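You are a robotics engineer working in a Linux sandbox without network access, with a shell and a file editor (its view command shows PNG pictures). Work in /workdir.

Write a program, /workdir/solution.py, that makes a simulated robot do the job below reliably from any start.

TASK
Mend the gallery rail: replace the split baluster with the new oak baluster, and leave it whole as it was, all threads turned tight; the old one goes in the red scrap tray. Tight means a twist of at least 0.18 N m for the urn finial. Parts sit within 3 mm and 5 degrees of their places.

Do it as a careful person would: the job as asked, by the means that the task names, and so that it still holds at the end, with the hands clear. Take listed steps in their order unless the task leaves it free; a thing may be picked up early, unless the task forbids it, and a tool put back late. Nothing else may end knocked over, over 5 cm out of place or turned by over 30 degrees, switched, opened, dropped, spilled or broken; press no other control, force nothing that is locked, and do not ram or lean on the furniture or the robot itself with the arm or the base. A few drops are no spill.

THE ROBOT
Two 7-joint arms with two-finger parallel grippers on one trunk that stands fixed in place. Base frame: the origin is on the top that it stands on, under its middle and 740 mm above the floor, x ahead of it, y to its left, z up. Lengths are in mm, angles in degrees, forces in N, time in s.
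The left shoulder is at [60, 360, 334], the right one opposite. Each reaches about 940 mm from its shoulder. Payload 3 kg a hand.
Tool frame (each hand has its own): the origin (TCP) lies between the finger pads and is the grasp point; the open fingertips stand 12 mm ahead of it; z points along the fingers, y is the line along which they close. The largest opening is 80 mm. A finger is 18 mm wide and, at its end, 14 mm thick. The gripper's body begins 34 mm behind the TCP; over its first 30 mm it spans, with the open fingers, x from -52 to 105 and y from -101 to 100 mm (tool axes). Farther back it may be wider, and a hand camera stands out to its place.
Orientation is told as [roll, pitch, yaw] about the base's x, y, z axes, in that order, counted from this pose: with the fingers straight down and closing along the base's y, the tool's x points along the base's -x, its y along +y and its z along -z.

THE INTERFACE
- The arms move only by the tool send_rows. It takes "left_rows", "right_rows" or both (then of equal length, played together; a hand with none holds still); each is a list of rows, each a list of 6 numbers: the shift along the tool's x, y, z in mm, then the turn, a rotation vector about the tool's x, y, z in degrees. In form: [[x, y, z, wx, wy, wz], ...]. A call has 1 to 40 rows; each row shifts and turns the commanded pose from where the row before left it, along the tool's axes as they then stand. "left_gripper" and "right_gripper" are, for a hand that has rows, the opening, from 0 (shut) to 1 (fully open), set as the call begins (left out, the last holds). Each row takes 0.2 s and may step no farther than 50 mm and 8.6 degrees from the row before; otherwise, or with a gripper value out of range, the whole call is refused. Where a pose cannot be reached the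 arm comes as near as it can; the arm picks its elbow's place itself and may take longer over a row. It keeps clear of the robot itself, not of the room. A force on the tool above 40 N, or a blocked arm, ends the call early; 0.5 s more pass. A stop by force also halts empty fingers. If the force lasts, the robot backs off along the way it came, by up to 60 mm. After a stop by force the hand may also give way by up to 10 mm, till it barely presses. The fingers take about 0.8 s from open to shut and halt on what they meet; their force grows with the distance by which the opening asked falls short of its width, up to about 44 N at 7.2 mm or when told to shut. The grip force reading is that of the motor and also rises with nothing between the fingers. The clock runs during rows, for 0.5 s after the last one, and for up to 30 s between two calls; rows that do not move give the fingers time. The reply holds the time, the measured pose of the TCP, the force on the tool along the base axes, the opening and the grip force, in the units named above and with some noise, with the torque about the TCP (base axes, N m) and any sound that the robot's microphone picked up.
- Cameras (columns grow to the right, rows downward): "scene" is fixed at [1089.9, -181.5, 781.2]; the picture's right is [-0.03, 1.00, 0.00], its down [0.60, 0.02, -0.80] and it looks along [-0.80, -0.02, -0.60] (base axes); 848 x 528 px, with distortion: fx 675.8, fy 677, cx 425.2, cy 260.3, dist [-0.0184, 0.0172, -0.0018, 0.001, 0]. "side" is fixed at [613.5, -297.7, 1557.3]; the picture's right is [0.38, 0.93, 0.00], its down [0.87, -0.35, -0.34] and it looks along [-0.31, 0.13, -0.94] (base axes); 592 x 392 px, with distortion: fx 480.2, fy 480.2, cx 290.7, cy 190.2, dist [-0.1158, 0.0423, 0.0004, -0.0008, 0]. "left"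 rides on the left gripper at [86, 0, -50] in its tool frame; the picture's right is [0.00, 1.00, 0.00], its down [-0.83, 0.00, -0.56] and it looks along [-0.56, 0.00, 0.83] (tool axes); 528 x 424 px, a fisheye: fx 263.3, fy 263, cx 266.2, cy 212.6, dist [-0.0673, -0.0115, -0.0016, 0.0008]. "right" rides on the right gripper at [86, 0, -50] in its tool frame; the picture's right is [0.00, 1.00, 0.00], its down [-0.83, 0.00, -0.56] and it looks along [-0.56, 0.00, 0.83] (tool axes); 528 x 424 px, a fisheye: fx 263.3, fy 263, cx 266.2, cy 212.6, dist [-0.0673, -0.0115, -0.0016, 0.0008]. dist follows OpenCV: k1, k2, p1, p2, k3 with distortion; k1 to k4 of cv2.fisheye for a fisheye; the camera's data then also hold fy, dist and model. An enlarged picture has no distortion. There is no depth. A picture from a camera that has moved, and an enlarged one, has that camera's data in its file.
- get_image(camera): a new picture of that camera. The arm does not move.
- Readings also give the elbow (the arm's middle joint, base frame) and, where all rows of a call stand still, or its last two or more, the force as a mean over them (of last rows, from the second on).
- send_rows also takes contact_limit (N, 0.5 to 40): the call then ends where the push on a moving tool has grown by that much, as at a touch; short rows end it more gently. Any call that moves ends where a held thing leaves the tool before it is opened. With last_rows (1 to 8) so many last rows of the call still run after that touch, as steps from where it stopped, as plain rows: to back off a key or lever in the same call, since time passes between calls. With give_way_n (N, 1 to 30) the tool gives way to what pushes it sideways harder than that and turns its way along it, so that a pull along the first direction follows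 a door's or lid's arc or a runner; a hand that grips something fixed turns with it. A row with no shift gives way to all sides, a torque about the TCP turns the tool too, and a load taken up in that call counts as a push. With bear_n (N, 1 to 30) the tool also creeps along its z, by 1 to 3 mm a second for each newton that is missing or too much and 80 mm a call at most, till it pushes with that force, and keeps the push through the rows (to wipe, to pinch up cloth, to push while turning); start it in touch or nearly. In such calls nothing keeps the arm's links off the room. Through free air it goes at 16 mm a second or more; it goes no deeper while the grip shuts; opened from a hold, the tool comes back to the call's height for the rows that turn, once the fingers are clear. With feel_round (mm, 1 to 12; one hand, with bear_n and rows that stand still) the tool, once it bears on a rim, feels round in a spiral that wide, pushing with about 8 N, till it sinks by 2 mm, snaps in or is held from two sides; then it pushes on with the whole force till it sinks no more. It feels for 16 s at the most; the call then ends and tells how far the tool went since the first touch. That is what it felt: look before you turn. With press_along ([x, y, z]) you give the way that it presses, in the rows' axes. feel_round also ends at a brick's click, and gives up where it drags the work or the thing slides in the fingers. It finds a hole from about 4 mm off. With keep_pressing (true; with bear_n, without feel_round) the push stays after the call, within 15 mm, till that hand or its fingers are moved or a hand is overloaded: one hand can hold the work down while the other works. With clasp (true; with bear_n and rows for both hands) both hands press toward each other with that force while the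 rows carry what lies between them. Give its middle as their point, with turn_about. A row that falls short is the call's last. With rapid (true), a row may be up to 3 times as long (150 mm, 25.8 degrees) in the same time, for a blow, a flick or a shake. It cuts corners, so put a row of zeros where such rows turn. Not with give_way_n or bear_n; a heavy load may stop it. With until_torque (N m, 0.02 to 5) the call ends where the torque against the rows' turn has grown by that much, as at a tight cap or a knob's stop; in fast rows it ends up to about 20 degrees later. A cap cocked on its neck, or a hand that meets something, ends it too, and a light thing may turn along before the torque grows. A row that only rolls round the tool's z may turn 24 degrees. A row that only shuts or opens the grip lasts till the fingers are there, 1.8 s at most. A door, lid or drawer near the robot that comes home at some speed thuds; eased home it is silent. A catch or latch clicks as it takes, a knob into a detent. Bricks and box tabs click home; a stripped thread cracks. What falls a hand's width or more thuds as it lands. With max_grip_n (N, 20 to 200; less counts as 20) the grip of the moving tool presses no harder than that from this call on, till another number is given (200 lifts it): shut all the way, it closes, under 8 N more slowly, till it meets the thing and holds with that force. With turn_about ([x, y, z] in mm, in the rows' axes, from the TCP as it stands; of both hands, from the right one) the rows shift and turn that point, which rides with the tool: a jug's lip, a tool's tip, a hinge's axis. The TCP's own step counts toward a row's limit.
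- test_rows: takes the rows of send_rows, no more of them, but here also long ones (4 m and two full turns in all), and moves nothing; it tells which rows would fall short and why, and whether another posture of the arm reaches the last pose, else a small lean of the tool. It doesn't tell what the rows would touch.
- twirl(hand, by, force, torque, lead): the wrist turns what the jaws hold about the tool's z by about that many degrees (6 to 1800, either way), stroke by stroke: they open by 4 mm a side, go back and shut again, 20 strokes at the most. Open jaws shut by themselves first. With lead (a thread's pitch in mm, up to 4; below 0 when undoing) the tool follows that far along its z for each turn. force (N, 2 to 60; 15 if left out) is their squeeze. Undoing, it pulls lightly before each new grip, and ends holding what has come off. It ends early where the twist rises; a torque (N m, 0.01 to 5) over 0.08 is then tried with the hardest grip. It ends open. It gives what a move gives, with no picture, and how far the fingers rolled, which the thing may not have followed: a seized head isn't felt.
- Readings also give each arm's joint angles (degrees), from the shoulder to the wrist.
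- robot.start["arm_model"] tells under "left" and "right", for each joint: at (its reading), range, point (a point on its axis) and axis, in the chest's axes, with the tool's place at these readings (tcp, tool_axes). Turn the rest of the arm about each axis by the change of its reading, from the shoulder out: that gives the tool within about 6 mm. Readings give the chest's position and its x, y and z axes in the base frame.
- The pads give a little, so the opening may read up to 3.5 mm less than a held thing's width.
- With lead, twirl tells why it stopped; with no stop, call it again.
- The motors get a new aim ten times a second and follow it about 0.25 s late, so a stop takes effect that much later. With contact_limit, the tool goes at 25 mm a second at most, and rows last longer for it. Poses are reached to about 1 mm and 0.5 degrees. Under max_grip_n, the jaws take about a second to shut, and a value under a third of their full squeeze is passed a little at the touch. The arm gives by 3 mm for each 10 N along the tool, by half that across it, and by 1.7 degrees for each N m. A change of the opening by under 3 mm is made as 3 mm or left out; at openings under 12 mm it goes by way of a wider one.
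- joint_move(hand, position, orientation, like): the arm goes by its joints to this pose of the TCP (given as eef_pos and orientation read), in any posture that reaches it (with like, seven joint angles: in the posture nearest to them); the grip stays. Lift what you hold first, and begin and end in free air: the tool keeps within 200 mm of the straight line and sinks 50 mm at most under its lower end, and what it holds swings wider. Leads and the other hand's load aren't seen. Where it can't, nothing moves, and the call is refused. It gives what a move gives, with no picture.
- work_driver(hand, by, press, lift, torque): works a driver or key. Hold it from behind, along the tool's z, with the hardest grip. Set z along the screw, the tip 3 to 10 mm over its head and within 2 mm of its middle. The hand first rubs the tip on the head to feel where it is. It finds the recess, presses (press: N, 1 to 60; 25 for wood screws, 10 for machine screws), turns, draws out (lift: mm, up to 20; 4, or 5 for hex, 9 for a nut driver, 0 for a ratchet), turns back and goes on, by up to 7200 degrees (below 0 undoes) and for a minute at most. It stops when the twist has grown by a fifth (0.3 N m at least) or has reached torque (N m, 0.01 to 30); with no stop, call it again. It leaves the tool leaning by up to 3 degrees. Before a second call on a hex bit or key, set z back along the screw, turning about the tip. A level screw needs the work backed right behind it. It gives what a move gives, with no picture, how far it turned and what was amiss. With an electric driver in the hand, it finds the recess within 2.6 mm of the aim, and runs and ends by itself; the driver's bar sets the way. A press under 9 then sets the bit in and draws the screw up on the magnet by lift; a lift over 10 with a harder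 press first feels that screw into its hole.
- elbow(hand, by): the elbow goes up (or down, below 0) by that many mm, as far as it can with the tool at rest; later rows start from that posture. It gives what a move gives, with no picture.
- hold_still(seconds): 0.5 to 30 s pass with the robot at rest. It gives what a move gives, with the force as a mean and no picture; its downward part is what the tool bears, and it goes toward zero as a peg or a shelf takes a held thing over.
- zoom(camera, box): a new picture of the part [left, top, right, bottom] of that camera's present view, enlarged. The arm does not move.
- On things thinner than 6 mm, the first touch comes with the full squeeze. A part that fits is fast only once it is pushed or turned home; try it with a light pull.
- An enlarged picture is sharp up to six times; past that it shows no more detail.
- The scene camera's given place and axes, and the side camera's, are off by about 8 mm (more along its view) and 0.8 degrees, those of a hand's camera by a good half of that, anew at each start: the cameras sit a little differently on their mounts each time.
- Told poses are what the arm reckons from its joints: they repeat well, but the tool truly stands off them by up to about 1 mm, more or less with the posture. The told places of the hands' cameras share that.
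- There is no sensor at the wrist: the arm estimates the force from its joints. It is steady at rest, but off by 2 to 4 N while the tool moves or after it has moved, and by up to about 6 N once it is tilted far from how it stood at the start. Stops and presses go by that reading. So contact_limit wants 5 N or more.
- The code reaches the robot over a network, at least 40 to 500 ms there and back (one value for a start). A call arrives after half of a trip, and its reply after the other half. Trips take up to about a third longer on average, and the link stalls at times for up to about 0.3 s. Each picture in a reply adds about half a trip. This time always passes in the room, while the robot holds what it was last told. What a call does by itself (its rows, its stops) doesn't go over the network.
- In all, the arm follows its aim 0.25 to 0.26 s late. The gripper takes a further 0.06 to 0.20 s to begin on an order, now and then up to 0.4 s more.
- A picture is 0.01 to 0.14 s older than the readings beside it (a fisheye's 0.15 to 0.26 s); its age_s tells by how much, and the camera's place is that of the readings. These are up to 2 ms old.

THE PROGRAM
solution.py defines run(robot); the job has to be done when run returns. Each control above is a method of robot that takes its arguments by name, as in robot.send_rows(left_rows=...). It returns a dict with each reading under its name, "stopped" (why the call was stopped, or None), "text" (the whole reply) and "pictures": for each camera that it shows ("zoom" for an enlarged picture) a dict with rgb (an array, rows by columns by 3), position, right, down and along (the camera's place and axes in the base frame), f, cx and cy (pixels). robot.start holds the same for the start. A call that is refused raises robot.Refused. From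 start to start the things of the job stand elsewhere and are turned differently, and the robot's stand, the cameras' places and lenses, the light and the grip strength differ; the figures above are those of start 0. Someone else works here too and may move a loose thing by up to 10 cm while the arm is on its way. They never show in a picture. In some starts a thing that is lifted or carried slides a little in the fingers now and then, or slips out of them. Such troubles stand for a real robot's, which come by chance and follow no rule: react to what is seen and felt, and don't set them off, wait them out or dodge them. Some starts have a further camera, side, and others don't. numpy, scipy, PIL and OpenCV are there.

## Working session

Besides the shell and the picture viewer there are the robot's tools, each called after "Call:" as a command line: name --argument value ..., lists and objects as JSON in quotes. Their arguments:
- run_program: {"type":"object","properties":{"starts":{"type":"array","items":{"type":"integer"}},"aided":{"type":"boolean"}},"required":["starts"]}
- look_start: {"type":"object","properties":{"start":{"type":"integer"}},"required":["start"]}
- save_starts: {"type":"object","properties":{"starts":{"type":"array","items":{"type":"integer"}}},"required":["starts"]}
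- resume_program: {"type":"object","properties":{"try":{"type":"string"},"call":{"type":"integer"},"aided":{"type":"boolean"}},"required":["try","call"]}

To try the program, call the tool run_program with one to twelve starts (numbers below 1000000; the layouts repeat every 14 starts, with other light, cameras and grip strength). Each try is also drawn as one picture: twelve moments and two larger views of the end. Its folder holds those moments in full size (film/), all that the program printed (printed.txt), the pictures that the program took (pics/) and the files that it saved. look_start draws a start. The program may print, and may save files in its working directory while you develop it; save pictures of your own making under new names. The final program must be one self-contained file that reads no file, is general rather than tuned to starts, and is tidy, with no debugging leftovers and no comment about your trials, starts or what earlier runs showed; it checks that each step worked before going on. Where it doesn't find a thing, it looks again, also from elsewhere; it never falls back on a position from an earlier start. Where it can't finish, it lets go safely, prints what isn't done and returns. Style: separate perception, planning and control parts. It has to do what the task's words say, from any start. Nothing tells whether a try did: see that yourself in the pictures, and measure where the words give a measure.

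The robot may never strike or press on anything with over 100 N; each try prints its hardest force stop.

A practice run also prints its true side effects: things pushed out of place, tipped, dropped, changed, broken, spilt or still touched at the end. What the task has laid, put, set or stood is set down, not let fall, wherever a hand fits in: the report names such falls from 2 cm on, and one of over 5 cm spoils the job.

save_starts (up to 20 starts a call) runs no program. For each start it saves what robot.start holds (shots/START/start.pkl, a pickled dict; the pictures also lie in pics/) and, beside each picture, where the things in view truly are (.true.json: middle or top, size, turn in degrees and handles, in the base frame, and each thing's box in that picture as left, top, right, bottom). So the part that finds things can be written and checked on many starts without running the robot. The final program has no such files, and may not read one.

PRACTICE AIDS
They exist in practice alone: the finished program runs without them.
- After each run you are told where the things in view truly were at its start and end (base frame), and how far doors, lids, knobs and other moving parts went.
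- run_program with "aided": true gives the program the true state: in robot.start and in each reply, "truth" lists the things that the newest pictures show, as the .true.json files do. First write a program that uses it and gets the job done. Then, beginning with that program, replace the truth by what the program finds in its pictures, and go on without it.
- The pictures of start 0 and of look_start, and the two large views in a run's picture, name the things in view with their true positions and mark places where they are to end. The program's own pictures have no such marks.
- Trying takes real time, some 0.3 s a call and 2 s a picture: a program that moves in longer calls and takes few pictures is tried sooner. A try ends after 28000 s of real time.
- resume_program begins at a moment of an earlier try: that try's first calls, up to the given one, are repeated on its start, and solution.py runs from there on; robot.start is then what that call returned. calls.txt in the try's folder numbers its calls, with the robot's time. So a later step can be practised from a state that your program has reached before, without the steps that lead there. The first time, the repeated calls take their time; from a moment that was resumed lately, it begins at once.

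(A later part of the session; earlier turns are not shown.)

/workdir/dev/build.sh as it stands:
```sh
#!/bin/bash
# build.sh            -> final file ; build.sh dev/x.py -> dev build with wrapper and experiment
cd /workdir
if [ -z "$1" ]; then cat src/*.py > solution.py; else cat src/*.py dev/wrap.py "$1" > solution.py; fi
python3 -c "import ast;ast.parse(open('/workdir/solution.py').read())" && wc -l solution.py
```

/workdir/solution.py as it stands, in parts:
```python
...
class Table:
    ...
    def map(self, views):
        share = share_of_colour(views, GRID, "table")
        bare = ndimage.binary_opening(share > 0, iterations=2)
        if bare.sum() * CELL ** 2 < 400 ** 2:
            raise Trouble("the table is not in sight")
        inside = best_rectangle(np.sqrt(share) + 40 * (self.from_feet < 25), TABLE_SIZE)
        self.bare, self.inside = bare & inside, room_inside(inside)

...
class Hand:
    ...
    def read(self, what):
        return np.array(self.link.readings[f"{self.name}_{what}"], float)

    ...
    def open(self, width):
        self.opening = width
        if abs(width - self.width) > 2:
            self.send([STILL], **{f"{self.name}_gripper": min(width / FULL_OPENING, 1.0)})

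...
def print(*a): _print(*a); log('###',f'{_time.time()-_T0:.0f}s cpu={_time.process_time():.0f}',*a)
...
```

```bash
cd /workdir; dev/build.sh; python3 - <<'E'
import ast,re,collections
s=open('/workdir/solution.py').read(); t=ast.parse(s)
names=collections.Counter(re.findall(r'[A-Za-z_][A-Za-z_0-9]*',s))
defs=set()
for n in ast.walk(t):
    if isinstance(n,(ast.FunctionDef,ast.ClassDef)): defs.add(n.name)
    if isinstance(n,ast.Name) and isinstance(n.ctx,ast.Store): defs.add(n.id)
    if isinstance(n,ast.Attribute) and isinstance(n.ctx,ast.Store): defs.add(n.attr)
    if isinstance(n,ast.alias): defs.add(n.asname or n.name)
    if isinstance(n,ast.arg): defs.add(n.arg)
print([d for d in defs if names[d]<2])
# unused locals/args per function
for f in ast.walk(t):
    if isinstance(f,ast.FunctionDef):
        st={n.id for n in ast.walk(f) if isinstance(n,ast.Name) and isinstance(n.ctx,ast.Store)}|{a.arg for a in f.args.args}
        ld={n.id for n in ast.walk(f) if isinstance(n,ast.Name) and isinstance(n.ctx,ast.Load)}
        u=st-ld-{'_','self'}
        if u: print(f.name,u)
import builtins
allst={n.id for n in ast.walk(t) if isinstance(n,ast.Name) and isinstance(n.ctx,ast.Store)}|defs|{h.name for h in ast.walk(t) if isinstance(h,ast.ExceptHandler)}
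print('undefined',{n.id for n in ast.walk(t) if isinstance(n,ast.Name)}-allst-set(dir(builtins)))
print(max(map(len,s.splitlines())), sum(len(l)>125 for l in s.splitlines()))
E
cat src/10_models.py src/25_scene.py
```

```text
2440 solution.py
['run']
outline_candidates {'score'}
undefined set()
132 9


# =============================================================================
# Part models
# =============================================================================

FACETS = 28
EDGE_SPACING = 1.5


class Shape:
    """A rigid body of convex pieces, with points spread along its edges.

    edges:  point, direction and the normals of the two faces that meet there
    planes: the faces of each piece; bounds: a sphere round each piece
    """

    def __init__(self, edges=(), planes=(), bounds=()):
        self.edges = np.reshape(edges, (-1, 4, 3))
        self.planes = np.reshape(planes, (-1, FACETS + 2, 4))
        self.bounds = np.reshape(bounds, (-1, 4))

    def __add__(self, other):
        return Shape(np.r_[self.edges, other.edges], np.r_[self.planes, other.planes],
                     np.r_[self.bounds, other.bounds])

    def at(self, T):
        edges = self.edges @ T[:3, :3].T
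        edges[:, 0] += T[:3, 3]
        return Shape(edges, self.planes @ inverse(T), np.c_[apply(T, self.bounds[:, :3]), self.bounds[:, 3]])

    def blank(self):
        """The same body as a mere obstacle to the view."""
        return Shape((), self.planes, self.bounds)

    def hides(self, eye, points):
        """Which of the points lie behind or inside a piece."""
        if len(points) > 2000:
            return np.concatenate([self.hides(eye, some) for some in np.array_split(points, len(points) // 1500 + 1)])
        length = np.linalg.norm(points - eye, axis=1)
        rays, centres = (points - eye) / length[:, None], self.bounds[:, :3] - eye
        aside = (centres ** 2).sum(1) - (rays @ centres.T) ** 2
        ray, piece = np.nonzero(aside < self.bounds[:, 3] ** 2)
        height = (self.planes @ np.r_[eye, 1] + 0.08)[piece]
        slope = np.einsum("npi,ni->np", self.planes[piece, :, :3], rays[ray])
        meet = -height / np.where(np.abs(slope) < 1e-9, 1e-9, slope)
        enter = np.where(slope <= -1e-9, meet, 0).max(1)
        leave = np.minimum(np.where(slope > -1e-9, meet, np.inf).min(1), length[ray])
        hidden = np.zeros(len(points), bool)
        hidden[ray[enter < leave]] = True
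        return hidden


def edge_points(start, end, normal_a, normal_b):
    start, end, normal_a, normal_b = (np.reshape(v, (-1, 3)) for v in (start, end, normal_a, normal_b))
    counts = np.ceil(np.linalg.norm(end - start, axis=1) / EDGE_SPACING).astype(int)
    index = np.repeat(np.arange(len(counts)), counts)
    share = (np.arange(len(index)) - np.repeat(np.cumsum(counts) - counts, counts) + 0.5) / counts[index]
    way = (end - start)[index]
    return np.stack([start[index] + way * share[:, None], unit(way), normal_a[index], normal_b[index]], 1)


def loft(rings):
    """The solid through polygons that follow each other along z, each running anticlockwise."""
    rings = np.array(rings, float)
    ahead = np.roll(rings, -1, 1)
    sides = unit(np.cross(ahead[1:] - rings[:-1], rings[1:] - ahead[:-1]))
    cap = np.broadcast_to(Z, sides[:1].shape)
    edges = np.r_[edge_points(rings, ahead, np.r_[-cap, sides], np.r_[sides, cap]),
                  edge_points(rings[:-1], rings[1:], sides, np.roll(sides, 1, 1))]
    planes, bounds = [], []
    for low, high, normals in zip(rings, rings[1:], sides):
        if high[0, 2] > low[0, 2]:
            corners = np.r_[low, high]
            normals = np.resize(np.r_[normals, [Z, -Z]], (FACETS + 2, 3))
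            planes.append(np.c_[normals, -(normals @ corners.T).max(1)])
            bounds.append(np.r_[corners.mean(0), np.linalg.norm(corners - corners.mean(0), axis=1).max()])
    return Shape(edges, planes, bounds)


def circle(radius, z):
    angle = np.arange(FACETS) * 2 * np.pi / FACETS
    return np.c_[radius * np.cos(angle), radius * np.sin(angle), np.full(FACETS, z)]


def rectangle(x, y, z):
    return np.array([(x, y, z), (-x, y, z), (-x, -y, z), (x, -y, z)], float)


def turned(*profile):
    return loft([circle(radius, z) for radius, z in profile])


def moulded(stretch, *profile):
    """A block with this profile of half widths and heights all round, and longer along x by stretch each way."""
    return loft([rectangle(half + stretch, half, z) for half, z in profile])


def hole(rim):
    """The rim of a hole in a top face."""
    ahead = np.roll(rim, -1, 0)
    return Shape(edge_points(rim, ahead, np.broadcast_to(Z, rim.shape), unit(np.cross(Z, ahead - rim))))


def in_a_row(shape, places):
    return sum((shape.at(flat_pose(x, 0)) for x in places), Shape())


def solid(boxes, grown=0.0):
    return sum((loft([rectangle(*half[:2], z) for z in (-half[2], half[2])]).at(pose(centre, axes))
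                for centre, axes, half in zip(boxes.centre, boxes.axes, boxes.half + grown)), Shape()).blank()


MORTISES = (-112.0, -56.0, 0.0, 56.0, 112.0)
STUDS = (-168.0, 168.0)
BASE_TOP, POST_TOP, STUD_TOP = 30.0, 150.0, 189.0
BALUSTER_SEAT, TOP_RAIL_SEAT, FINIAL_SEAT = 19.0, 164.0, 182.0
TRAY_FLOOR = 4.0
THREAD_PITCH, THREAD_LENGTH = 1.0, 6.3
TABLE_SIZE, TABLE_TINT = (1200, 720), np.array([-0.35, -0.01])

STUD = turned((2.9, POST_TOP), (2.9, STUD_TOP - 0.9), (2.05, STUD_TOP))
POST_SECTION = [(20, -17), (20, 17), (17, 20), (-17, 20), (-20, 17), (-20, -17), (-17, -20), (17, -20)]
FRAME = (moulded(166, (33.9, 0), (33.9, 25.6), (30.1, BASE_TOP))
         + in_a_row(hole(rectangle(7.3, 7.3, BASE_TOP)), MORTISES)
         + in_a_row(loft([[(x, y, z) for x, y in POST_SECTION] for z in (BASE_TOP, POST_TOP)]) + STUD, STUDS))
BALUSTER = (moulded(0, (5.4, 0), (7, 1.6), (7, 11)) + moulded(0, (11, 11), (11, 29), (9, 31.4))
            + turned((7.5, 31.4), (10, 33), (10, 35.5), (5.8, 39.1), (9, 44.3), (10.6, 52), (10.2, 60), (7.8, 73),
                     (6, 87.5), (5, 101), (8.6, 102.6), (8.6, 105.1), (6, 106.5), (8.4, 113))
            + moulded(0, (9, 113), (11, 115), (11, 131)) + moulded(0, (7, 131), (7, 140.4), (5.4, 142)))
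HOLES = {"sub rail": in_a_row(hole(rectangle(7.3, 7.3, 14)), MORTISES) + in_a_row(hole(circle(3.55, 14)), STUDS),
         "top rail": in_a_row(hole(circle(3.55, 18)), STUDS)}
SUB_RAIL = moulded(170, (19.1, 0), (20, 0.9), (20, 13.1), (19.1, 14)) + HOLES["sub rail"]
TOP_RAIL = moulded(171.5, (23, 0), (25.55, 2.6), (25.6, 12), (23.3, 16.2), (20.6, 18)) + HOLES["top rail"]
FINIAL = turned((14.9, 0), (14.9, 3.9), (7.7, 8.7), (8.6, 12.2), (11.85, 14.9), (15.9, 19.9), (17.45, 26.75),
                (17.35, 33.9), (14.5, 37.7), (15.75, 39.95), (4.05, 48.15), (5.15, 51.9), (1.95, 55.9))
TRAY = moulded(30, (60, 0), (60, 30)) + hole(rectangle(86, 56, 30))

# A way to rest on a top: the length, width and height that the part then has, and its pose, centred and along x.
Resting = namedtuple("Resting", "size pose")
Kind = namedtuple("Kind", "name shape boxes colour restings")


def either_way(size, T):
    return [Resting(size, T), Resting(size, turn(Z, 180) @ T)]


def resting_sizes(kind):
    """A kind's resting poses, by the size that it has in them."""
    return {size: [resting.pose for resting in kind.restings if resting.size == size] for size, _ in kind.restings}


FRAME_KIND = Kind("frame", FRAME,
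                  Boxes.spanning((-200, 200, -34, 34, 0, BASE_TOP),
                                 *[(x - 20, x + 20, -20, 20, BASE_TOP, POST_TOP) for x in STUDS],
                                 *[(x - 3, x + 3, -3, 3, POST_TOP, STUD_TOP) for x in STUDS]),
                  "wood", [])
BALUSTER_KIND = Kind("baluster", BALUSTER, Boxes.spanning((-11, 11, -11, 11, 11, 131), (-7, 7, -7, 7, 0, 142)),
                     "wood", either_way((138, 18, 14), pose((-71, 0, 11), rotation(Y * 90))))
SUB_RAIL_KIND = Kind("sub rail", SUB_RAIL, Boxes.spanning((-190, 190, -20, 20, 0, 14)),
                     "wood", [Resting((380, 40, 10), pose())])
TOP_RAIL_KIND = Kind("top rail", TOP_RAIL, Boxes.spanning((-197, 197, -25.5, 25.5, 0, 18)),
                     "wood", [Resting((394, 51, 12), pose())])
FINIAL_KIND = Kind("finial", FINIAL, Boxes.spanning((-17, 17, -17, 17, 0, 56)),
                   "wood", [Resting((32, 32, 28), pose()),
                            *either_way((50, 30, 18), pose((-28, 0, 17.4), rotation(Y * 90)))])
TRAY_KIND = Kind("tray", TRAY,
                 Boxes.spanning((-90, 90, -60, -56, 0, 30), (-90, 90, 56, 60, 0, 30),
                                (-90, -86, -60, 60, 0, 30), (86, 90, -60, 60, 0, 30)),
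                 "red", [Resting((180, 120, 20), pose())])


class Place:
    """A pose on the table, or one relative to whatever bears it: the frame, the tray or a hand."""

    def __init__(self, offset=None, base=None):
        self.put(offset, base)

    def put(self, offset, base=None):
        self.offset, self.base = offset, base

    @property
    def pose(self):
        return self.offset if self.base is None else self.base.pose @ self.offset


class Part(Place):
    """A thing of the job. Its offset is None until it has first been seen.

    lost:   it is no longer where it was last known to be
    astray: it is on the frame, but not properly in its seat
    tight:  its thread has been turned tight
    """

    def __init__(self, name, kind, seat=None):
        super().__init__()
        self.name, self.kind, self.seat = name, kind, seat
        self.lost, self.astray, self.tight = seat is None, False, False

    @property
    def middle(self):
        return apply(self.pose, self.kind.boxes.centre.mean(0))

    def put(self, offset, base=None):
        self.offset, self.base, self.lost = offset, base, False

    def lose(self):
        """Notes that it has to be looked for."""
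        self.put(self.pose)
        self.lost = True

    def note(self, T):
        """Notes where it has been seen, on whatever bears it."""
        self.put(T if self.base is None else inverse(self.base.pose) @ T, self.base)


# =============================================================================
# Perception: what is known of the scene
# =============================================================================

CLUTTER_HEIGHT, LOW_CLUTTER_HEIGHT = 280.0, 170.0


def boxes_over(mask, height, strip=10):
    """Boxes on the table that cover a mask, strip by strip."""
    spans = []
    for column in range(0, mask.shape[1] - strip, strip):
        for rows, in ndimage.find_objects(ndimage.label(mask[:, column:column + strip].any(1))[0]):
            columns = column + np.flatnonzero(mask[rows, column:column + strip].any(0))
            low, high = GRID[rows.start, columns[0]], GRID[rows.stop - 1, columns[-1]]
            spans.append((low[0], high[0], low[1], high[1], 0, height))
    return Boxes.spanning(*spans)


class Scene:
    """The parts of the job, the table, and whatever else stands on it."""

    def __init__(self, feet):
        self.table = Table(feet)
        self.clutter = Boxes.spanning((-500, 950, -800, 800, 0, CLUTTER_HEIGHT))
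        self.frame = Part("gallery base", FRAME_KIND)
        self.balusters = [Part("baluster", BALUSTER_KIND, flat_pose(x, 0, BALUSTER_SEAT)) for x in MORTISES]
        self.sub_rail = Part("sub rail", SUB_RAIL_KIND, flat_pose(0, 0, POST_TOP))
        self.top_rail = Part("top rail", TOP_RAIL_KIND, flat_pose(0, 0, TOP_RAIL_SEAT))
        self.finials = [Part("finial", FINIAL_KIND, flat_pose(x, 0, FINIAL_SEAT)) for x in STUDS]
        self.new = Part("new baluster", BALUSTER_KIND)
        self.tray = Part("scrap tray", TRAY_KIND)
        self.split = None
        self.parts = [self.frame, *self.balusters, self.sub_rail, self.top_rail, *self.finials, self.new, self.tray]
        for part in self.parts:
            if part.seat is not None:
                part.put(part.seat, self.frame)

    def seated(self):
        return [part for part in self.parts if part.base is self.frame]

    def loose(self):
        return [part for part in self.parts if part.base is None and part.offset is not None]

    def standing(self, skip=()):
        """The parts with a known place, apart from those in a hand."""
        seated = self.seated() if self.frame.offset is not None else []
        return [part for part in self.loose() + seated if part not in skip]

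    def lying_on(self, part):
        """What has to come off before this part can be taken."""
        if part.base is not self.frame:
            return []
        return [other for other in self.seated() if other.seat[2, 3] > part.seat[2, 3]]

    def stacked(self, part):
        """The places for the sub rail on the top rail, while that lies flat on the table."""
        below = self.top_rail
        if part is not self.sub_rail or below.base or below.lost or not np.allclose(below.pose[2], [0, 0, 1, 0], atol=1):
            return []
        return [Place(flat_pose(0, 0, FINIAL_SEAT - TOP_RAIL_SEAT, yaw), below) for yaw in (0, 180)]

    def in_tray(self, baluster):
        """Whether both its ends lie inside the tray and under its rim."""
        ends = apply(inverse(self.tray.pose) @ baluster.pose, [Z * 0, Z * 142])
        return baluster.base is None and (np.abs(ends) < [90, 60, 28]).all()

    def assembly(self, skip=()):
        """The frame with all that sits in it, as one shape."""
        return sum((part.kind.shape.at(part.offset) for part in self.seated() if part not in skip), FRAME)

    def screens(self, skip=()):
        """The parts as obstacles to the view. The tray is open, so it hides nothing."""
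        return sum((part.kind.shape.blank().at(part.pose) for part in self.standing(skip) if part is not self.tray),
                   Shape())

    def doubtful_seats(self):
        """The lost parts as obstacles to the view in their seats, into which they may have fallen back."""
        return sum((part.kind.shape.blank().at(self.frame.pose @ part.seat)
                    for part in self.parts if part.lost and part.seat is not None), Shape())

    def boxes(self, skip=()):
        return sum((part.kind.boxes.at(part.pose) for part in self.standing(skip)), Boxes())

    def obstacles(self, skip=()):
        return self.boxes(skip) + self.clutter

    def footprint(self, parts):
        """Distance of each grid cell from these parts, seen from above."""
        mask = np.zeros(GRID.shape[:2], np.uint8)
        for part in parts:
            boxes = part.kind.boxes.at(part.pose)
            corners = boxes.centre[:, None] + (boxes.half[:, None] * CORNERS) @ boxes.axes.transpose(0, 2, 1)
            cells = np.rint((corners.reshape(-1, 3) - GRID[0, 0])[:, 1::-1] / CELL).astype(np.int32)
            cv2.fillConvexPoly(mask, cv2.convexHull(cells), 1)
        return ndimage.distance_transform_edt(mask == 0) * CELL if mask.any() else np.full(mask.shape, 1000.0)

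    def mark_clutter(self):
        """Takes every patch of the table that is neither bare nor explained for an obstacle.

        The assembly card leans away from the gallery, so it is low on that side.
        """
        table, near_parts = self.table, self.footprint(self.standing())
        near_robot = (table.from_feet < 150) | (np.linalg.norm(GRID, axis=-1) < 100)
        unknown = ~table.bare & (table.inside > 10) & (near_parts > 70) & ~near_robot
        unknown, low = ndimage.binary_opening(unknown, iterations=3), self.footprint([self.frame]) < 130
        table.bare |= (near_parts < 30) & (table.inside > 0) & ~near_robot
        self.clutter = boxes_over(unknown & low, LOW_CLUTTER_HEIGHT) + boxes_over(unknown & ~low, CLUTTER_HEIGHT)

    def nearest_work(self, foot):
        """The end of the gallery that lies nearest to an arm's foot."""
        if self.frame.offset is None:
            return X * 250
        ends = apply(self.frame.pose, [X * x for x in STUDS])
        return ends[np.argmin(np.linalg.norm(ends - foot, axis=1))]

    def within_room(self, points):
        """Not negative where a hand is over the table or high in front of the robot."""
        x, y, z = points.T
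        high = np.minimum.reduce([z - 350, x, 720 - x, 520 - np.abs(y)])
        return np.maximum(self.table.depth(points) + 100, high)
```

```bash
cd /workdir; cat src/20_sight.py
```

```text
# =============================================================================
# Perception: pictures, and the pose of a part from its edges
# =============================================================================

CAMERA_ON_TOOL = pose((86, 0, -50), rotation(Y * -34.29) @ np.c_[Y, -X, Z])


class Mount:
    """How a hand's camera is off.

    pose: where it truly sits on its tool; drift: of its told place from the arm's readings; cast: of its colours
    """

    def __init__(self, drift=0.0):
        self.pose, self.drift, self.cast = CAMERA_ON_TOOL, drift, 0.0


class View:
    """A picture of a hand's camera. The cover is the part of the hand that blocks the view."""

    def __init__(self, picture, mount, cover=Shape()):
        self.picture, self.mount = picture, mount
        self.rgb = picture["rgb"]
        self.height, self.width = self.rgb.shape[:2]
        axes = np.c_[picture["right"], picture["down"], picture["along"]]
        self.tool = rigid(pose(np.array(picture["position"]) - mount.drift, axes)) @ inverse(CAMERA_ON_TOOL)
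        self.cover = cover

    @property
    def camera(self):
        return self.tool @ self.mount.pose

    @cached_property
    def logarithm(self):
        return np.log(cv2.GaussianBlur(self.rgb.astype(np.float32), (0, 0), 0.6) + 20)

    @cached_property
    def tints(self):
        """Warmth (red over green) and yellowness (green over blue) of each pixel."""
        return -np.diff(np.log(cv2.GaussianBlur(self.rgb.astype(np.float32), (0, 0), 1) + 8), axis=2)

    def tints_at(self, points, others=Shape()):
        """Which of the points this view shows, and the tints there."""
        pixels, seen = self.project(points)
        seen[seen] = ~(self.cover.at(self.tool) + others).hides(self.camera[:3, 3], points[seen])
        u, v = np.moveaxis(np.rint(pixels * seen[..., None]).astype(int), -1, 0)
        return seen, self.tints[v, u]

    def colours_at(self, points, others=Shape()):
        """Which of the points this view shows, and which of them show each colour."""
        seen, tints = self.tints_at(points, others)
        warmth, yellowness = np.moveaxis(tints - self.mount.cast, -1, 0)
        return seen, {"table": seen & (warmth < -0.16) & (np.abs(yellowness) < 0.1),
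                      "wood": seen & (warmth > 0.03) & (warmth < 0.45) & (yellowness > 0.05),
                      "red": seen & (warmth > 0.45),
                      "blue": seen & (warmth < -0.15) & (yellowness < -0.28)}

    def project(self, points):
        """Pixels of points, and which of them lie in the picture."""
        p = self.picture
        x, y, z = np.moveaxis(apply(inverse(self.camera), points), -1, 0)
        if p.get("model") == "fisheye":
            radius = np.maximum(np.hypot(x, y), 1e-9)
            angle = np.arctan2(radius, z)
            bent = angle * np.polyval([*p["dist"][::-1], 1], angle ** 2)
            u, v, seen = x * bent / radius, y * bent / radius, (angle < 1.3) & (bent < 0.97)
        else:
            u, v, seen = x / np.maximum(z, 1), y / np.maximum(z, 1), z > 1
        u, v = u * p["f"] + p["cx"], v * p.get("fy", p["f"]) + p["cy"]
        return np.stack([u, v], -1), seen & (u > 2) & (u < self.width - 3) & (v > 2) & (v < self.height - 3)

    def visible_edges(self, shape, others, most):
        """Points on the outline and the creases of a shape that this view shows."""
        eye = self.camera[:3, 3]
        point, _, normal_a, normal_b = shape.edges.transpose(1, 0, 2)
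        sight = unit(eye - point)
        a, b = (sight * normal_a).sum(1), (sight * normal_b).sum(1)
        crease = (np.minimum(a, b) > 0) & ((normal_a * normal_b).sum(1) < 0.8)
        edges = shape.edges[(a * b < 0) | crease]
        pixels, seen = self.project(edges[:, 0])
        step = np.linalg.norm(self.project(edges[:, 0] + edges[:, 1] * EDGE_SPACING)[0] - pixels, axis=1)
        edges, step = edges[seen], step[seen]
        keep = np.diff(np.floor(np.cumsum(step) / max(4.0, step.sum() / (2 * most))), prepend=0) > 0
        edges = edges[keep]
        return edges[~(shape.blank() + others + self.cover.at(self.tool)).hides(eye, edges[:, 0])]

    def edges_across(self, pixels, normals, reach, count=6):
        """Offsets along the normals and strengths of the clearest edges that cross them."""
        offsets = np.arange(-reach - 2, reach + 3)
        line = pixels[:, None] + normals[:, None] * offsets[:, None]
        tangents = normals[:, None, ::-1] * [1, -1]
        profile = np.mean([cv2.remap(self.logarithm, (line + tangents * k).astype(np.float32), None,
                                     cv2.INTER_LINEAR, borderMode=cv2.BORDER_REPLICATE)
                           for k in (-3, -1.5, 0, 1.5, 3)], 0)
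        slope = np.linalg.norm(profile[:, 2:] - profile[:, :-2], axis=2)
        before, here, after = slope[:, :-2], slope[:, 1:-1], slope[:, 2:]
        strength = np.where((here > before) & (here >= after), here ** 2 / (here ** 2 + 0.12 ** 2), 0)
        place = offsets[2:-2] + 0.5 * (after - before) / np.maximum(2 * here - before - after, 1e-6)
        order = np.argsort(-strength * (1 - 0.3 * np.abs(offsets[2:-2]) / reach), axis=1)[:, :count]
        return np.take_along_axis(place, order, 1), np.take_along_axis(strength, order, 1)


Fit = namedtuple("Fit", "pose match count information")


def edge_observations(views, shape, others, centre, spread):
    """For each edge point: how it moves with the pose, the picture's edges near it, and its pixels per mm."""
    found = []
    for view in views:
        edges = view.visible_edges(shape, others, 1200 // max(len(views), 2))
        if len(edges) < 8:
            continue
        points = edges[:, 0]
        pixels = view.project(points)[0]
        along = unit(view.project(points + edges[:, 1] * 0.1)[0] - pixels)
        normals = along[:, ::-1] * [1, -1]
        slide = np.stack([((view.project(points + axis * 0.1)[0] - pixels) * normals).sum(1) / 0.1
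                          for axis in centre[:3, :3].T], 1)
        motion = np.c_[slide, np.radians(np.cross(apply(inverse(centre), points), slide))]
        reach = int(np.clip(2.5 * np.percentile(np.linalg.norm(motion * spread, axis=1), 80), 4, 70))
        found.append((motion, *view.edges_across(pixels, normals, reach), np.linalg.norm(slide, axis=1)))
    return [np.concatenate(column) for column in zip(*found)]


def align(observations, starts, width, prior, stiffness):
    """Draws each start onto the picture's edges; gives the best change of pose, its match and its information."""
    motion, places, strengths, scale = observations
    fine = np.hypot(0.7, 0.15 * scale)
    change = starts
    for blur in np.r_[np.geomspace(1, 0.08, 8), 0, 0, 0]:
        tolerance = np.hypot(fine, blur * np.linalg.norm(motion * width, axis=1))
        miss = places - (change @ motion.T)[..., None]
        weights = strengths * np.exp(-0.5 * (miss / (1.5 * tolerance[:, None])) ** 2)
        best = weights.argmax(2)[..., None]
        miss, match = (np.take_along_axis(a, best, 2)[..., 0] for a in (miss, weights))
        weight = match / tolerance ** 2 * min(1.0, 150 / len(motion))
        information = (motion.T * weight[:, None]) @ motion
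        pull = (weight * miss) @ motion + (prior - change) * stiffness
        change = change + np.linalg.solve(information + np.diag(stiffness), pull[..., None])[..., 0]
    winner = np.argmax(match.mean(1) - 0.002 * ((change - prior) ** 2 * stiffness).sum(1))
    return change[winner], match[winner].mean(), information[winner]


def fit_pose(views, shape, guess, spread, others=Shape(), pivot=None):
    """The pose near the guess at which the shape's edges lie best on those in the pictures.

    spread: how far the guess may be off along and about the axes of the pivot,
    which is the guess itself unless given.
    """
    pivot = guess if pivot is None else pivot
    spread = np.array(spread, float)
    total, random = np.zeros(6), np.random.default_rng(0)
    for search, tries in ((spread, 48), (np.minimum(spread, [1.5] * 3 + [0.7] * 3), 12),
                          (np.minimum(spread, [0.4] * 3 + [0.2] * 3), 1)):
        centre = pivot @ twist(total)
        observations = edge_observations(views, shape.at(centre @ inverse(pivot) @ guess), others, centre, search)
        if not observations:
            return Fit(guess, 0.0, 0, np.zeros((6, 6)))
        starts = np.r_[np.zeros((1, 6)), random.normal(0, search, (tries - 1, 6))]
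        change, match, information = align(observations, starts, search / 3, -total, spread ** -2.0)
        total = untwist(twist(total) @ twist(change))
    return Fit(rigid(pivot @ twist(total) @ inverse(pivot) @ guess), match, len(observations[0]), information)


def zoom_boxes(view, shape, others, margin, largest=190):
    """Square parts of the picture that together show the shape."""
    points = view.visible_edges(shape, others, 600)[:, 0]
    if len(points) < 8:
        return []
    pixels = view.project(points)[0]
    pad = margin * view.picture["f"] / np.linalg.norm(points - view.camera[:3, 3], axis=1).min() + 4
    long = pixels[:, np.argmax(np.ptp(pixels, axis=0))]
    count = min(int(np.ptp(long) / largest) + 1, 3)
    groups = ((long - long.min()) / (np.ptp(long) + 1) * count).astype(int)
    boxes = []
    for group in np.unique(groups):
        low, high = pixels[groups == group].min(0), pixels[groups == group].max(0)
        side = int(np.clip((high - low).max() + 2 * pad, 70, 300))
        left, top = np.clip((low + high - side) / 2, 0, [view.width - side, view.height - side]).astype(int).tolist()
        boxes.append([left, top, left + side, top + side])
    return boxes


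def solve_mount(sightings):
    """The camera's place on the tool and the frame's pose, from fits of the frame made from several tool poses.

    Each sighting is the tool's pose, the mount that the fit assumed, and the fit.
    """
    arm_error = np.diag(np.array([0.4] * 3 + [0.06] * 3) ** 2)
    first = sightings[0][2].pose
    frame = flat_pose(*first[:2, 3], 0, heading(first[:3, 0]))
    whiteners = [np.linalg.inv(np.linalg.cholesky(np.linalg.inv(fit.information + 1e-3 * np.eye(6)) + arm_error))
                 for _, _, fit in sightings]

    def residuals(x):
        mount, found = CAMERA_ON_TOOL @ twist(x[:6]), frame @ twist(x[6:])
        misses = [whitener @ untwist(inverse(fit.pose) @ tool @ assumed @ inverse(tool @ mount) @ found)
                  for (tool, assumed, fit), whitener in zip(sightings, whiteners)]
        return np.r_[np.ravel(misses), x[:3] / 5, x[3:6] / 0.6, x[8] / 0.4, x[9:11] / 0.05]

    result = least_squares(residuals, np.zeros(12), loss="soft_l1", f_scale=2)
    return CAMERA_ON_TOOL @ twist(result.x[:6]), frame @ twist(result.x[6:])


# =============================================================================
# Perception: the table from above, and where things lie on it
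# =============================================================================

CELL = 5.0
GRID = np.stack(np.meshgrid(np.arange(-500, 950, CELL), np.arange(-800, 800, CELL), [0.0], indexing="ij"), -1)[:, :, 0]


def on_grid(layer, points):
    index = np.rint((np.asarray(points)[..., :2] - GRID[0, 0, :2]) / CELL).astype(int)
    index = np.clip(index, 0, np.array(layer.shape) - 1)
    return layer[index[..., 0], index[..., 1]]


def room_inside(mask):
    return (ndimage.distance_transform_edt(mask) - ndimage.distance_transform_edt(~mask)) * CELL


def best_rectangle(layer, size):
    """The rectangle of that size, turned in any way, that takes in most of a layer."""
    side, (length, width), found = int(np.hypot(*layer.shape)), (np.array(size) / CELL).astype(int), []
    centre = np.array(layer.shape[::-1]) / 2
    for yaw in range(180):
        warp = cv2.getRotationMatrix2D(tuple(centre), yaw, 1)
        warp[:, 2] += side / 2 - centre
        share = cv2.blur(cv2.warpAffine(layer.astype(np.float32), warp, (side, side)), (length, width))
        found.append((share.max(), warp, np.argwhere(share > share.max() - 0.002).mean(0)))
    _, warp, (row, column) = max(found, key=lambda option: option[0])
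    rows, columns = np.indices((side, side))
    inside = (np.abs(rows - row) < width / 2) & (np.abs(columns - column) < length / 2)
    return cv2.warpAffine(inside.astype(np.float32), warp, layer.shape[::-1], flags=cv2.WARP_INVERSE_MAP) > 0.5


def colour_cast(views):
    """How far a camera's tints are off, going by the table, which is the coolest large patch at the robot's foot."""
    points = GRID[np.linalg.norm(GRID - X * 130, axis=-1) < 260]
    tints = np.concatenate([tints[seen] for seen, tints in (view.tints_at(points) for view in views)])
    return np.median(tints[tints[:, 0] < np.percentile(tints[:, 0], 40)], 0) - TABLE_TINT


class Table:
    """Where the table top is, and where it has been seen bare. The robot's feet stand on it."""

    def __init__(self, feet):
        self.from_feet = np.min([np.linalg.norm(GRID - foot, axis=-1) for foot in feet], 0)
        self.bare = np.zeros(GRID.shape[:2], bool)
        self.inside = np.full(self.bare.shape, -1000.0)

    def map(self, views):
        share = share_of_colour(views, GRID, "table")
        bare = ndimage.binary_opening(share > 0, iterations=2)
        if bare.sum() * CELL ** 2 < 400 ** 2:
            raise Trouble("the table is not in sight")
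        inside = best_rectangle(np.sqrt(share) + 40 * (self.from_feet < 25), TABLE_SIZE)
        self.bare, self.inside = bare & inside, room_inside(inside)

    def depth(self, points):
        """How far points lie inside the table's edge."""
        return on_grid(self.inside, points)


def colour_layers(views, colour, height, others):
    """For a level above the table: how much it looks like a thing of that colour, and how much like the table."""
    shown, thing, table = np.zeros((3,) + GRID.shape[:2], np.float32)
    for view in views:
        seen, colours = view.colours_at(GRID + Z * height, others)
        shown += seen
        thing += colours[colour]
        table += colours["table"]
    shown = np.maximum(shown, 1)
    return (thing - table) / shown, (np.minimum(2 * table, shown) - thing) / shown


def outline_candidates(views, colour, slabs, allowed, others=Shape(), count=4):
    """Flat poses at which slabs (length, width, height) of that colour show against the table, the best first."""
    layers = [colour_layers(views, colour, height, others) for _, _, height in slabs]
    yaws = np.arange(0, 180, 180 if slabs[0][0] == slabs[0][1] else 4)
    scores = np.zeros((len(yaws),) + allowed.shape, np.float32)
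    for (length, width, _), (thing, table) in zip(slabs, layers):
        span = np.arange(-int(length / CELL / 2) - 12, int(length / CELL / 2) + 13) * CELL
        x, y = np.meshgrid(span, span, indexing="ij")
        for score, yaw in zip(scores, np.radians(yaws)):
            beyond = np.maximum(np.abs(x * np.cos(yaw) + y * np.sin(yaw)) - length / 2,
                                np.abs(y * np.cos(yaw) - x * np.sin(yaw)) - width / 2)
            for layer, kernel in ((thing, np.clip(0.5 - beyond / CELL, 0, 1)), (table, (beyond > 4) & (beyond < 20))):
                score += cv2.filter2D(layer, -1, (kernel / kernel.sum()).astype(np.float32)) / len(slabs)
    best, found = np.where(allowed, scores.max(0), -1), []
    while len(found) < count and best.max() > 0.4:
        cell = np.unravel_index(np.argmax(best), best.shape)
        found.append(flat_pose(*GRID[cell], yaws[np.argmax(scores[:, cell[0], cell[1]])]))
        best[np.linalg.norm(GRID - GRID[cell], axis=-1) < 30] = -1
    return found


def share_of_colour(views, points, colour, others=Shape()):
    """For each point, the share of the views of it that show that colour there."""
    looks = [view.colours_at(points, others) for view in views]
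    return sum(colours[colour] for _, colours in looks) / np.maximum(sum(seen for seen, _ in looks), 2)
```

Call:
run_program --starts '[1000,1001,1002,1003,1004,1005,1006]' --aided false

```text
start 1000: the program ran to its end; ended at 1851 s after 855 calls; force stops 0; side effects: none; picture: runs/045_start1000/film.png
truly, at the start (base frame, mm): gallery base rail middle [154.0, -28.0, 95.0], turned 35.0 degrees; oak baluster middle [63.0, -92.0, 90.0], turned 35.0 degrees; oak baluster middle [108.0, -60.0, 90.0], turned 35.0 degrees; oak baluster middle [154.0, -28.0, 90.0], turned 35.0 degrees; oak baluster middle [418.0, 15.0, 11.0], turned 53.0 degrees; oak baluster middle [246.0, 37.0, 90.0], turned 35.0 degrees; mortised sub rail middle [154.0, -28.0, 157.0], turned 35.0 degrees; molded top rail middle [154.0, -28.0, 173.0], turned 35.0 degrees; urn finial middle [17.0, -125.0, 209.0], turned 35.0 degrees; urn finial middle [291.0, 69.0, 209.0], turned 35.0 degrees; split baluster middle [200.0, 5.0, 90.0], turned 35.0 degrees; red scrap tray top [417.0, 177.0, 4.0], turned 45.0 degrees; red scrap tray middle [417.0, 177.0, 15.0], turned 45.0 degrees
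truly, at the end (base frame, mm): gallery base rail middle [155.0, -27.0, 95.0], turned 35.0 degrees; oak baluster middle [63.0, -91.0, 90.0], turned 35.0 degrees; oak baluster middle [109.0, -59.0, 90.0], turned 35.0 degrees; oak baluster middle [155.0, -27.0, 90.0], turned 35.0 degrees; oak baluster middle [201.0, 5.0, 90.0], turned -145.0 degrees; oak baluster middle [247.0, 37.0, 90.0], turned 35.0 degrees; mortised sub rail middle [156.0, -27.0, 157.0], turned 35.0 degrees; molded top rail middle [156.0, -27.0, 173.0], turned 35.0 degrees; urn finial middle [17.0, -124.0, 209.0], turned -79.0 degrees; urn finial middle [293.0, 69.0, 209.0], turned 26.0 degrees; split baluster middle [418.0, 177.0, 15.0], turned -135.0 degrees; red scrap tray top [417.0, 177.0, 4.0], turned 45.0 degrees
truly, parts that move: air compressor safety valve ring slides from 0 (shut) to 8 (open) mm: -0 at the start, -0 to -0 on the way, -0 at the end
Step: find the parts
Step: take off the finial
Step: take off the finial
Step: take off the top rail
Step: take off the sub rail
Step: scrap the split baluster
Step: fit the new baluster
Step: fit the sub rail
Step: fit the top rail
Step: fit the finial
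Step: fit the finial
Step: check the result
The gallery rail is mended.

start 1001: the program ran to its end; ended at 1424 s after 859 calls; force stops 0; side effects: none; picture: runs/045_start1001/film.png
truly, at the start (base frame, mm): gallery base rail middle [258.0, 57.0, 95.0], turned 47.0 degrees; oak baluster middle [182.0, -25.0, 90.0], turned 47.0 degrees; oak baluster middle [220.0, 16.0, 90.0], turned 47.0 degrees; oak baluster middle [258.0, 57.0, 90.0], turned 47.0 degrees; oak baluster middle [451.0, 34.0, 11.0], turned 58.0 degrees; oak baluster middle [335.0, 139.0, 90.0], turned 47.0 degrees; mortised sub rail middle [258.0, 57.0, 157.0], turned 47.0 degrees; molded top rail middle [258.0, 57.0, 173.0], turned 47.0 degrees; urn finial middle [144.0, -66.0, 209.0], turned 47.0 degrees; urn finial middle [373.0, 180.0, 209.0], turned 47.0 degrees; split baluster middle [297.0, 98.0, 90.0], turned 47.0 degrees; red scrap tray top [559.0, 247.0, 4.0], turned 45.0 degrees; red scrap tray middle [559.0, 247.0, 15.0], turned 45.0 degrees
truly, at the end (base frame, mm): gallery base rail middle [261.0, 57.0, 95.0], turned 47.0 degrees; oak baluster middle [185.0, -25.0, 90.0], turned 47.0 degrees; oak baluster middle [223.0, 16.0, 90.0], turned 47.0 degrees; oak baluster middle [260.0, 57.0, 90.0], turned 47.0 degrees; oak baluster middle [299.0, 98.0, 90.0], turned -133.0 degrees; oak baluster middle [337.0, 139.0, 90.0], turned 47.0 degrees; mortised sub rail middle [261.0, 57.0, 157.0], turned 47.0 degrees; molded top rail middle [261.0, 56.0, 173.0], turned 47.0 degrees; urn finial middle [146.0, -66.0, 209.0], turned 45.0 degrees; urn finial middle [375.0, 180.0, 209.0], turned 39.0 degrees; split baluster middle [559.0, 247.0, 15.0],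 turned 45.0 degrees; red scrap tray top [559.0, 247.0, 4.0], turned 45.0 degrees
Step: find the parts
Step: take off the finial
Step: take off the finial
Step: take off the top rail
Step: take off the sub rail
Step: scrap the split baluster
Step: fit the new baluster
Step: fit the sub rail
Step: fit the top rail
Step: fit the finial
Step: fit the finial
Step: check the result
The gallery rail is mended.

start 1002: the program ran to its end; ended at 1614 s after 943 calls; force stops 0; side effects: none; picture: runs/045_start1002/film.png
truly, at the start (base frame, mm): gallery base rail middle [265.0, -17.0, 95.0], turned 46.0 degrees; oak baluster middle [188.0, -98.0, 90.0], turned 46.0 degrees; oak baluster middle [227.0, -58.0, 90.0], turned 46.0 degrees; oak baluster middle [265.0, -17.0, 90.0], turned 46.0 degrees; oak baluster middle [517.0, 95.0, 11.0], turned 38.0 degrees; oak baluster middle [342.0, 64.0, 90.0], turned 46.0 degrees; mortised sub rail middle [265.0, -17.0, 157.0], turned 46.0 degrees; molded top rail middle [265.0, -17.0, 173.0], turned 46.0 degrees; urn finial middle [149.0, -139.0, 209.0], turned 46.0 degrees; urn finial middle [381.0, 104.0, 209.0], turned 46.0 degrees; split baluster middle [304.0, 23.0, 90.0], turned 46.0 degrees; red scrap tray top [559.0, 247.0, 4.0], turned 45.0 degrees
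truly, at the end (base frame, mm): gallery base rail middle [268.0, -15.0, 95.0], turned 46.0 degrees; oak baluster middle [190.0, -96.0, 90.0], turned 46.0 degrees; oak baluster middle [229.0, -55.0, 90.0], turned 46.0 degrees; oak baluster middle [268.0, -15.0, 90.0], turned 46.0 degrees; oak baluster middle [307.0, 25.0, 90.0], turned -134.0 degrees; oak baluster middle [346.0, 65.0, 90.0], turned 46.0 degrees; mortised sub rail middle [268.0, -16.0, 157.0], turned 46.0 degrees; molded top rail middle [268.0, -15.0, 173.0], turned 46.0 degrees; urn finial middle [151.0, -136.0, 209.0], turned 44.0 degrees; urn finial middle [385.0, 105.0, 209.0], turned 106.0 degrees; split baluster middle [558.0, 247.0, 15.0], turned 45.0 degrees; red scrap tray top [559.0, 247.0, 4.0], turned 45.0 degrees
Step: find the parts
Step: take off the finial
Step: take off the finial
Step: take off the top rail
Step: take off the sub rail
Step: scrap the split baluster
Step: fit the new baluster
Step: fit the sub rail
Step: fit the top rail
Step: fit the finial
Step: fit the finial
Setback: the finial is not where it was
Step: find the finial
Step: fit the finial
Step: check the result
The gallery rail is mended.

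start 1003: the program ran to its end; ended at 1910 s after 913 calls; force stops 0; side effects: none; picture: runs/045_start1003/film.png
truly, at the start (base frame, mm): gallery base rail middle [121.0, -100.0, 95.0], turned 45.0 degrees; oak baluster middle [42.0, -179.0, 90.0], turned 45.0 degrees; oak baluster middle [81.0, -139.0, 90.0], turned 45.0 degrees; oak baluster middle [121.0, -100.0, 90.0], turned 45.0 degrees; oak baluster middle [383.0, -63.0, 11.0], turned 42.0 degrees; oak baluster middle [200.0, -21.0, 90.0], turned 45.0 degrees; mortised sub rail middle [121.0, -100.0, 157.0], turned 45.0 degrees; molded top rail middle [121.0, -100.0, 173.0], turned 45.0 degrees; urn finial middle [2.0, -219.0, 209.0], turned 45.0 degrees; urn finial middle [240.0, 19.0, 209.0], turned 45.0 degrees; split baluster middle [161.0, -60.0, 90.0], turned 45.0 degrees; red scrap tray top [417.0, 106.0, 4.0], turned 45.0 degrees
truly, at the end (base frame, mm): gallery base rail middle [122.0, -96.0, 95.0], turned 45.0 degrees; oak baluster middle [42.0, -175.0, 90.0], turned 45.0 degrees; oak baluster middle [82.0, -136.0, 90.0], turned 45.0 degrees; oak baluster middle [122.0, -97.0, 90.0], turned 45.0 degrees; oak baluster middle [161.0, -57.0, 90.0], turned -135.0 degrees; oak baluster middle [202.0, -18.0, 90.0], turned 45.0 degrees; mortised sub rail middle [122.0, -97.0, 157.0], turned 45.0 degrees; molded top rail middle [122.0, -97.0, 173.0], turned 45.0 degrees; urn finial middle [2.0, -214.0, 209.0], turned 127.0 degrees; urn finial middle [242.0, 22.0, 209.0], turned 101.0 degrees; split baluster middle [417.0, 105.0, 15.0], turned -135.0 degrees; red scrap tray top [417.0, 106.0, 4.0], turned 45.0 degrees
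Step: find the parts
Step: take off the finial
Step: take off the finial
Step: take off the top rail
Step: take off the sub rail
Step: scrap the split baluster
Step: fit the new baluster
Step: fit the sub rail
Step: fit the top rail
Step: fit the finial
Step: fit the finial
Step: check the result
The gallery rail is mended.

start 1004: the program ran to its end; ended at 1883 s after 1012 calls; force stops 0; side effects: none; picture: runs/045_start1004/film.png
truly, at the start (base frame, mm): gallery base rail middle [131.0, -81.0, 95.0], turned 50.0 degrees; oak baluster middle [59.0, -167.0, 90.0], turned 50.0 degrees; oak baluster middle [95.0, -124.0, 90.0], turned 50.0 degrees; oak baluster middle [131.0, -81.0, 90.0], turned 50.0 degrees; oak baluster middle [375.0, -84.0, 11.0], turned 29.0 degrees; oak baluster middle [203.0, 5.0, 90.0], turned 50.0 degrees; mortised sub rail middle [131.0, -81.0, 157.0], turned 50.0 degrees; molded top rail middle [131.0, -81.0, 173.0], turned 50.0 degrees; urn finial middle [24.0, -210.0, 209.0], turned 50.0 degrees; urn finial middle [239.0, 48.0, 209.0], turned 50.0 degrees; split baluster middle [167.0, -38.0, 90.0], turned 50.0 degrees; red scrap tray top [417.0, 106.0, 4.0], turned 45.0 degrees; red scrap tray middle [417.0, 106.0, 15.0], turned 45.0 degrees
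truly, at the end (base frame, mm): gallery base rail middle [131.0, -81.0, 95.0], turned 50.0 degrees; oak baluster middle [58.0, -166.0, 90.0], turned 50.0 degrees; oak baluster middle [94.0, -123.0, 90.0], turned 50.0 degrees; oak baluster middle [130.0, -81.0, 90.0], turned 50.0 degrees; oak baluster middle [166.0, -38.0, 90.0], turned -130.0 degrees; oak baluster middle [203.0, 4.0, 90.0], turned 50.0 degrees; mortised sub rail middle [130.0, -81.0, 157.0], turned 50.0 degrees; molded top rail middle [131.0, -81.0, 173.0], turned 50.0 degrees; urn finial middle [22.0, -208.0, 209.0], turned -11.0 degrees; urn finial middle [240.0, 47.0, 209.0], turned 46.0 degrees; split baluster middle [418.0, 105.0, 15.0], turned -135.0 degrees; red scrap tray top [417.0, 106.0, 4.0], turned 45.0 degrees
Step: find the parts
Step: take off the finial
Setback: the left arm fell short
Step: put the finial aside
Step: take off the finial
Step: take off the top rail
Step: take off the sub rail
Step: scrap the split baluster
Step: fit the new baluster
Step: fit the sub rail
Step: fit the top rail
Step: fit the finial
Step: fit the finial
Step: check the result
The gallery rail is mended.

start 1005: the program ran to its end; ended at 1548 s after 828 calls; force stops 0; side effects: none; picture: runs/045_start1005/film.png
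truly, at the start (base frame, mm): gallery base rail middle [199.0, -58.0, 95.0], turned 84.0 degrees; oak baluster middle [187.0, -170.0, 90.0], turned 84.0 degrees; oak baluster middle [193.0, -114.0, 90.0], turned 84.0 degrees; oak baluster middle [199.0, -58.0, 90.0], turned 84.0 degrees; oak baluster middle [348.0, 144.0, 11.0], turned 100.0 degrees; oak baluster middle [211.0, 53.0, 90.0], turned 84.0 degrees; mortised sub rail middle [199.0, -58.0, 157.0], turned 84.0 degrees; molded top rail middle [199.0, -58.0, 173.0], turned 84.0 degrees; urn finial middle [181.0, -225.0, 209.0], turned 84.0 degrees; urn finial middle [217.0, 109.0, 209.0], turned 84.0 degrees; split baluster middle [205.0, -3.0, 90.0], turned 84.0 degrees; red scrap tray top [220.0, 270.0, 4.0], turned 90.0 degrees
truly, at the end (base frame, mm): gallery base rail middle [198.0, -60.0, 95.0], turned 84.0 degrees; oak baluster middle [187.0, -172.0, 90.0], turned 84.0 degrees; oak baluster middle [192.0, -116.0, 90.0], turned 84.0 degrees; oak baluster middle [198.0, -60.0, 90.0], turned 84.0 degrees; oak baluster middle [204.0, -5.0, 90.0], turned -96.0 degrees; oak baluster middle [209.0, 51.0, 90.0], turned 84.0 degrees; mortised sub rail middle [198.0, -60.0, 157.0], turned 84.0 degrees; molded top rail middle [199.0, -60.0, 173.0], turned 84.0 degrees; urn finial middle [181.0, -227.0, 209.0], turned 83.0 degrees; urn finial middle [215.0, 107.0, 209.0], turned 81.0 degrees; split baluster middle [221.0, 270.0, 15.0], turned -90.0 degrees; red scrap tray top [220.0, 270.0, 4.0], turned 90.0 degrees
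Step: find the parts
Step: take off the finial
Step: take off the finial
Step: take off the top rail
Step: take off the sub rail
Step: scrap the split baluster
Step: fit the new baluster
Step: fit the sub rail
Step: fit the top rail
Step: fit the finial
Step: fit the finial
Step: check the result
The gallery rail is mended.

start 1006: the program ran to its end; ended at 1544 s after 923 calls; force stops 0; side effects: none; picture: runs/045_start1006/film.png
truly, at the start (base frame, mm): gallery base rail middle [210.0, 4.0, 95.0], turned 41.0 degrees; oak baluster middle [126.0, -70.0, 90.0], turned 41.0 degrees; oak baluster middle [168.0, -33.0, 90.0], turned 41.0 degrees; oak baluster middle [210.0, 4.0, 90.0], turned 41.0 degrees; oak baluster middle [502.0, 92.0, 11.0], turned 56.0 degrees; oak baluster middle [294.0, 78.0, 90.0], turned 41.0 degrees; mortised sub rail middle [210.0, 4.0, 157.0], turned 41.0 degrees; molded top rail middle [210.0, 4.0, 173.0], turned 41.0 degrees; urn finial middle [84.0, -107.0, 209.0], turned 41.0 degrees; urn finial middle [336.0, 115.0, 209.0], turned 41.0 degrees; split baluster middle [252.0, 41.0, 90.0], turned 41.0 degrees; red scrap tray top [488.0, 247.0, 4.0], turned 45.0 degrees; red scrap tray middle [488.0, 247.0, 15.0], turned 45.0 degrees
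truly, at the end (base frame, mm): gallery base rail middle [213.0, 4.0, 95.0], turned 41.0 degrees; oak baluster middle [128.0, -70.0, 90.0], turned 41.0 degrees; oak baluster middle [170.0, -33.0, 90.0], turned 41.0 degrees; oak baluster middle [212.0, 4.0, 90.0], turned 41.0 degrees; oak baluster middle [255.0, 41.0, 90.0], turned -139.0 degrees; oak baluster middle [297.0, 78.0, 90.0], turned 41.0 degrees; mortised sub rail middle [212.0, 5.0, 157.0], turned 41.0 degrees; molded top rail middle [212.0, 4.0, 173.0], turned 41.0 degrees; urn finial middle [86.0, -107.0, 209.0], turned 100.0 degrees; urn finial middle [339.0, 114.0, 209.0], turned 75.0 degrees; split baluster middle [489.0, 247.0, 15.0], turned -135.0 degrees; red scrap tray top [488.0, 247.0, 4.0], turned 45.0 degrees
Step: find the parts
Step: take off the finial
Step: take off the finial
Step: take off the top rail
Step: take off the sub rail
Step: scrap the split baluster
Step: fit the new baluster
Step: fit the sub rail
Step: fit the top rail
Step: fit the finial
Step: fit the finial
Step: check the result
The gallery rail is mended.
```

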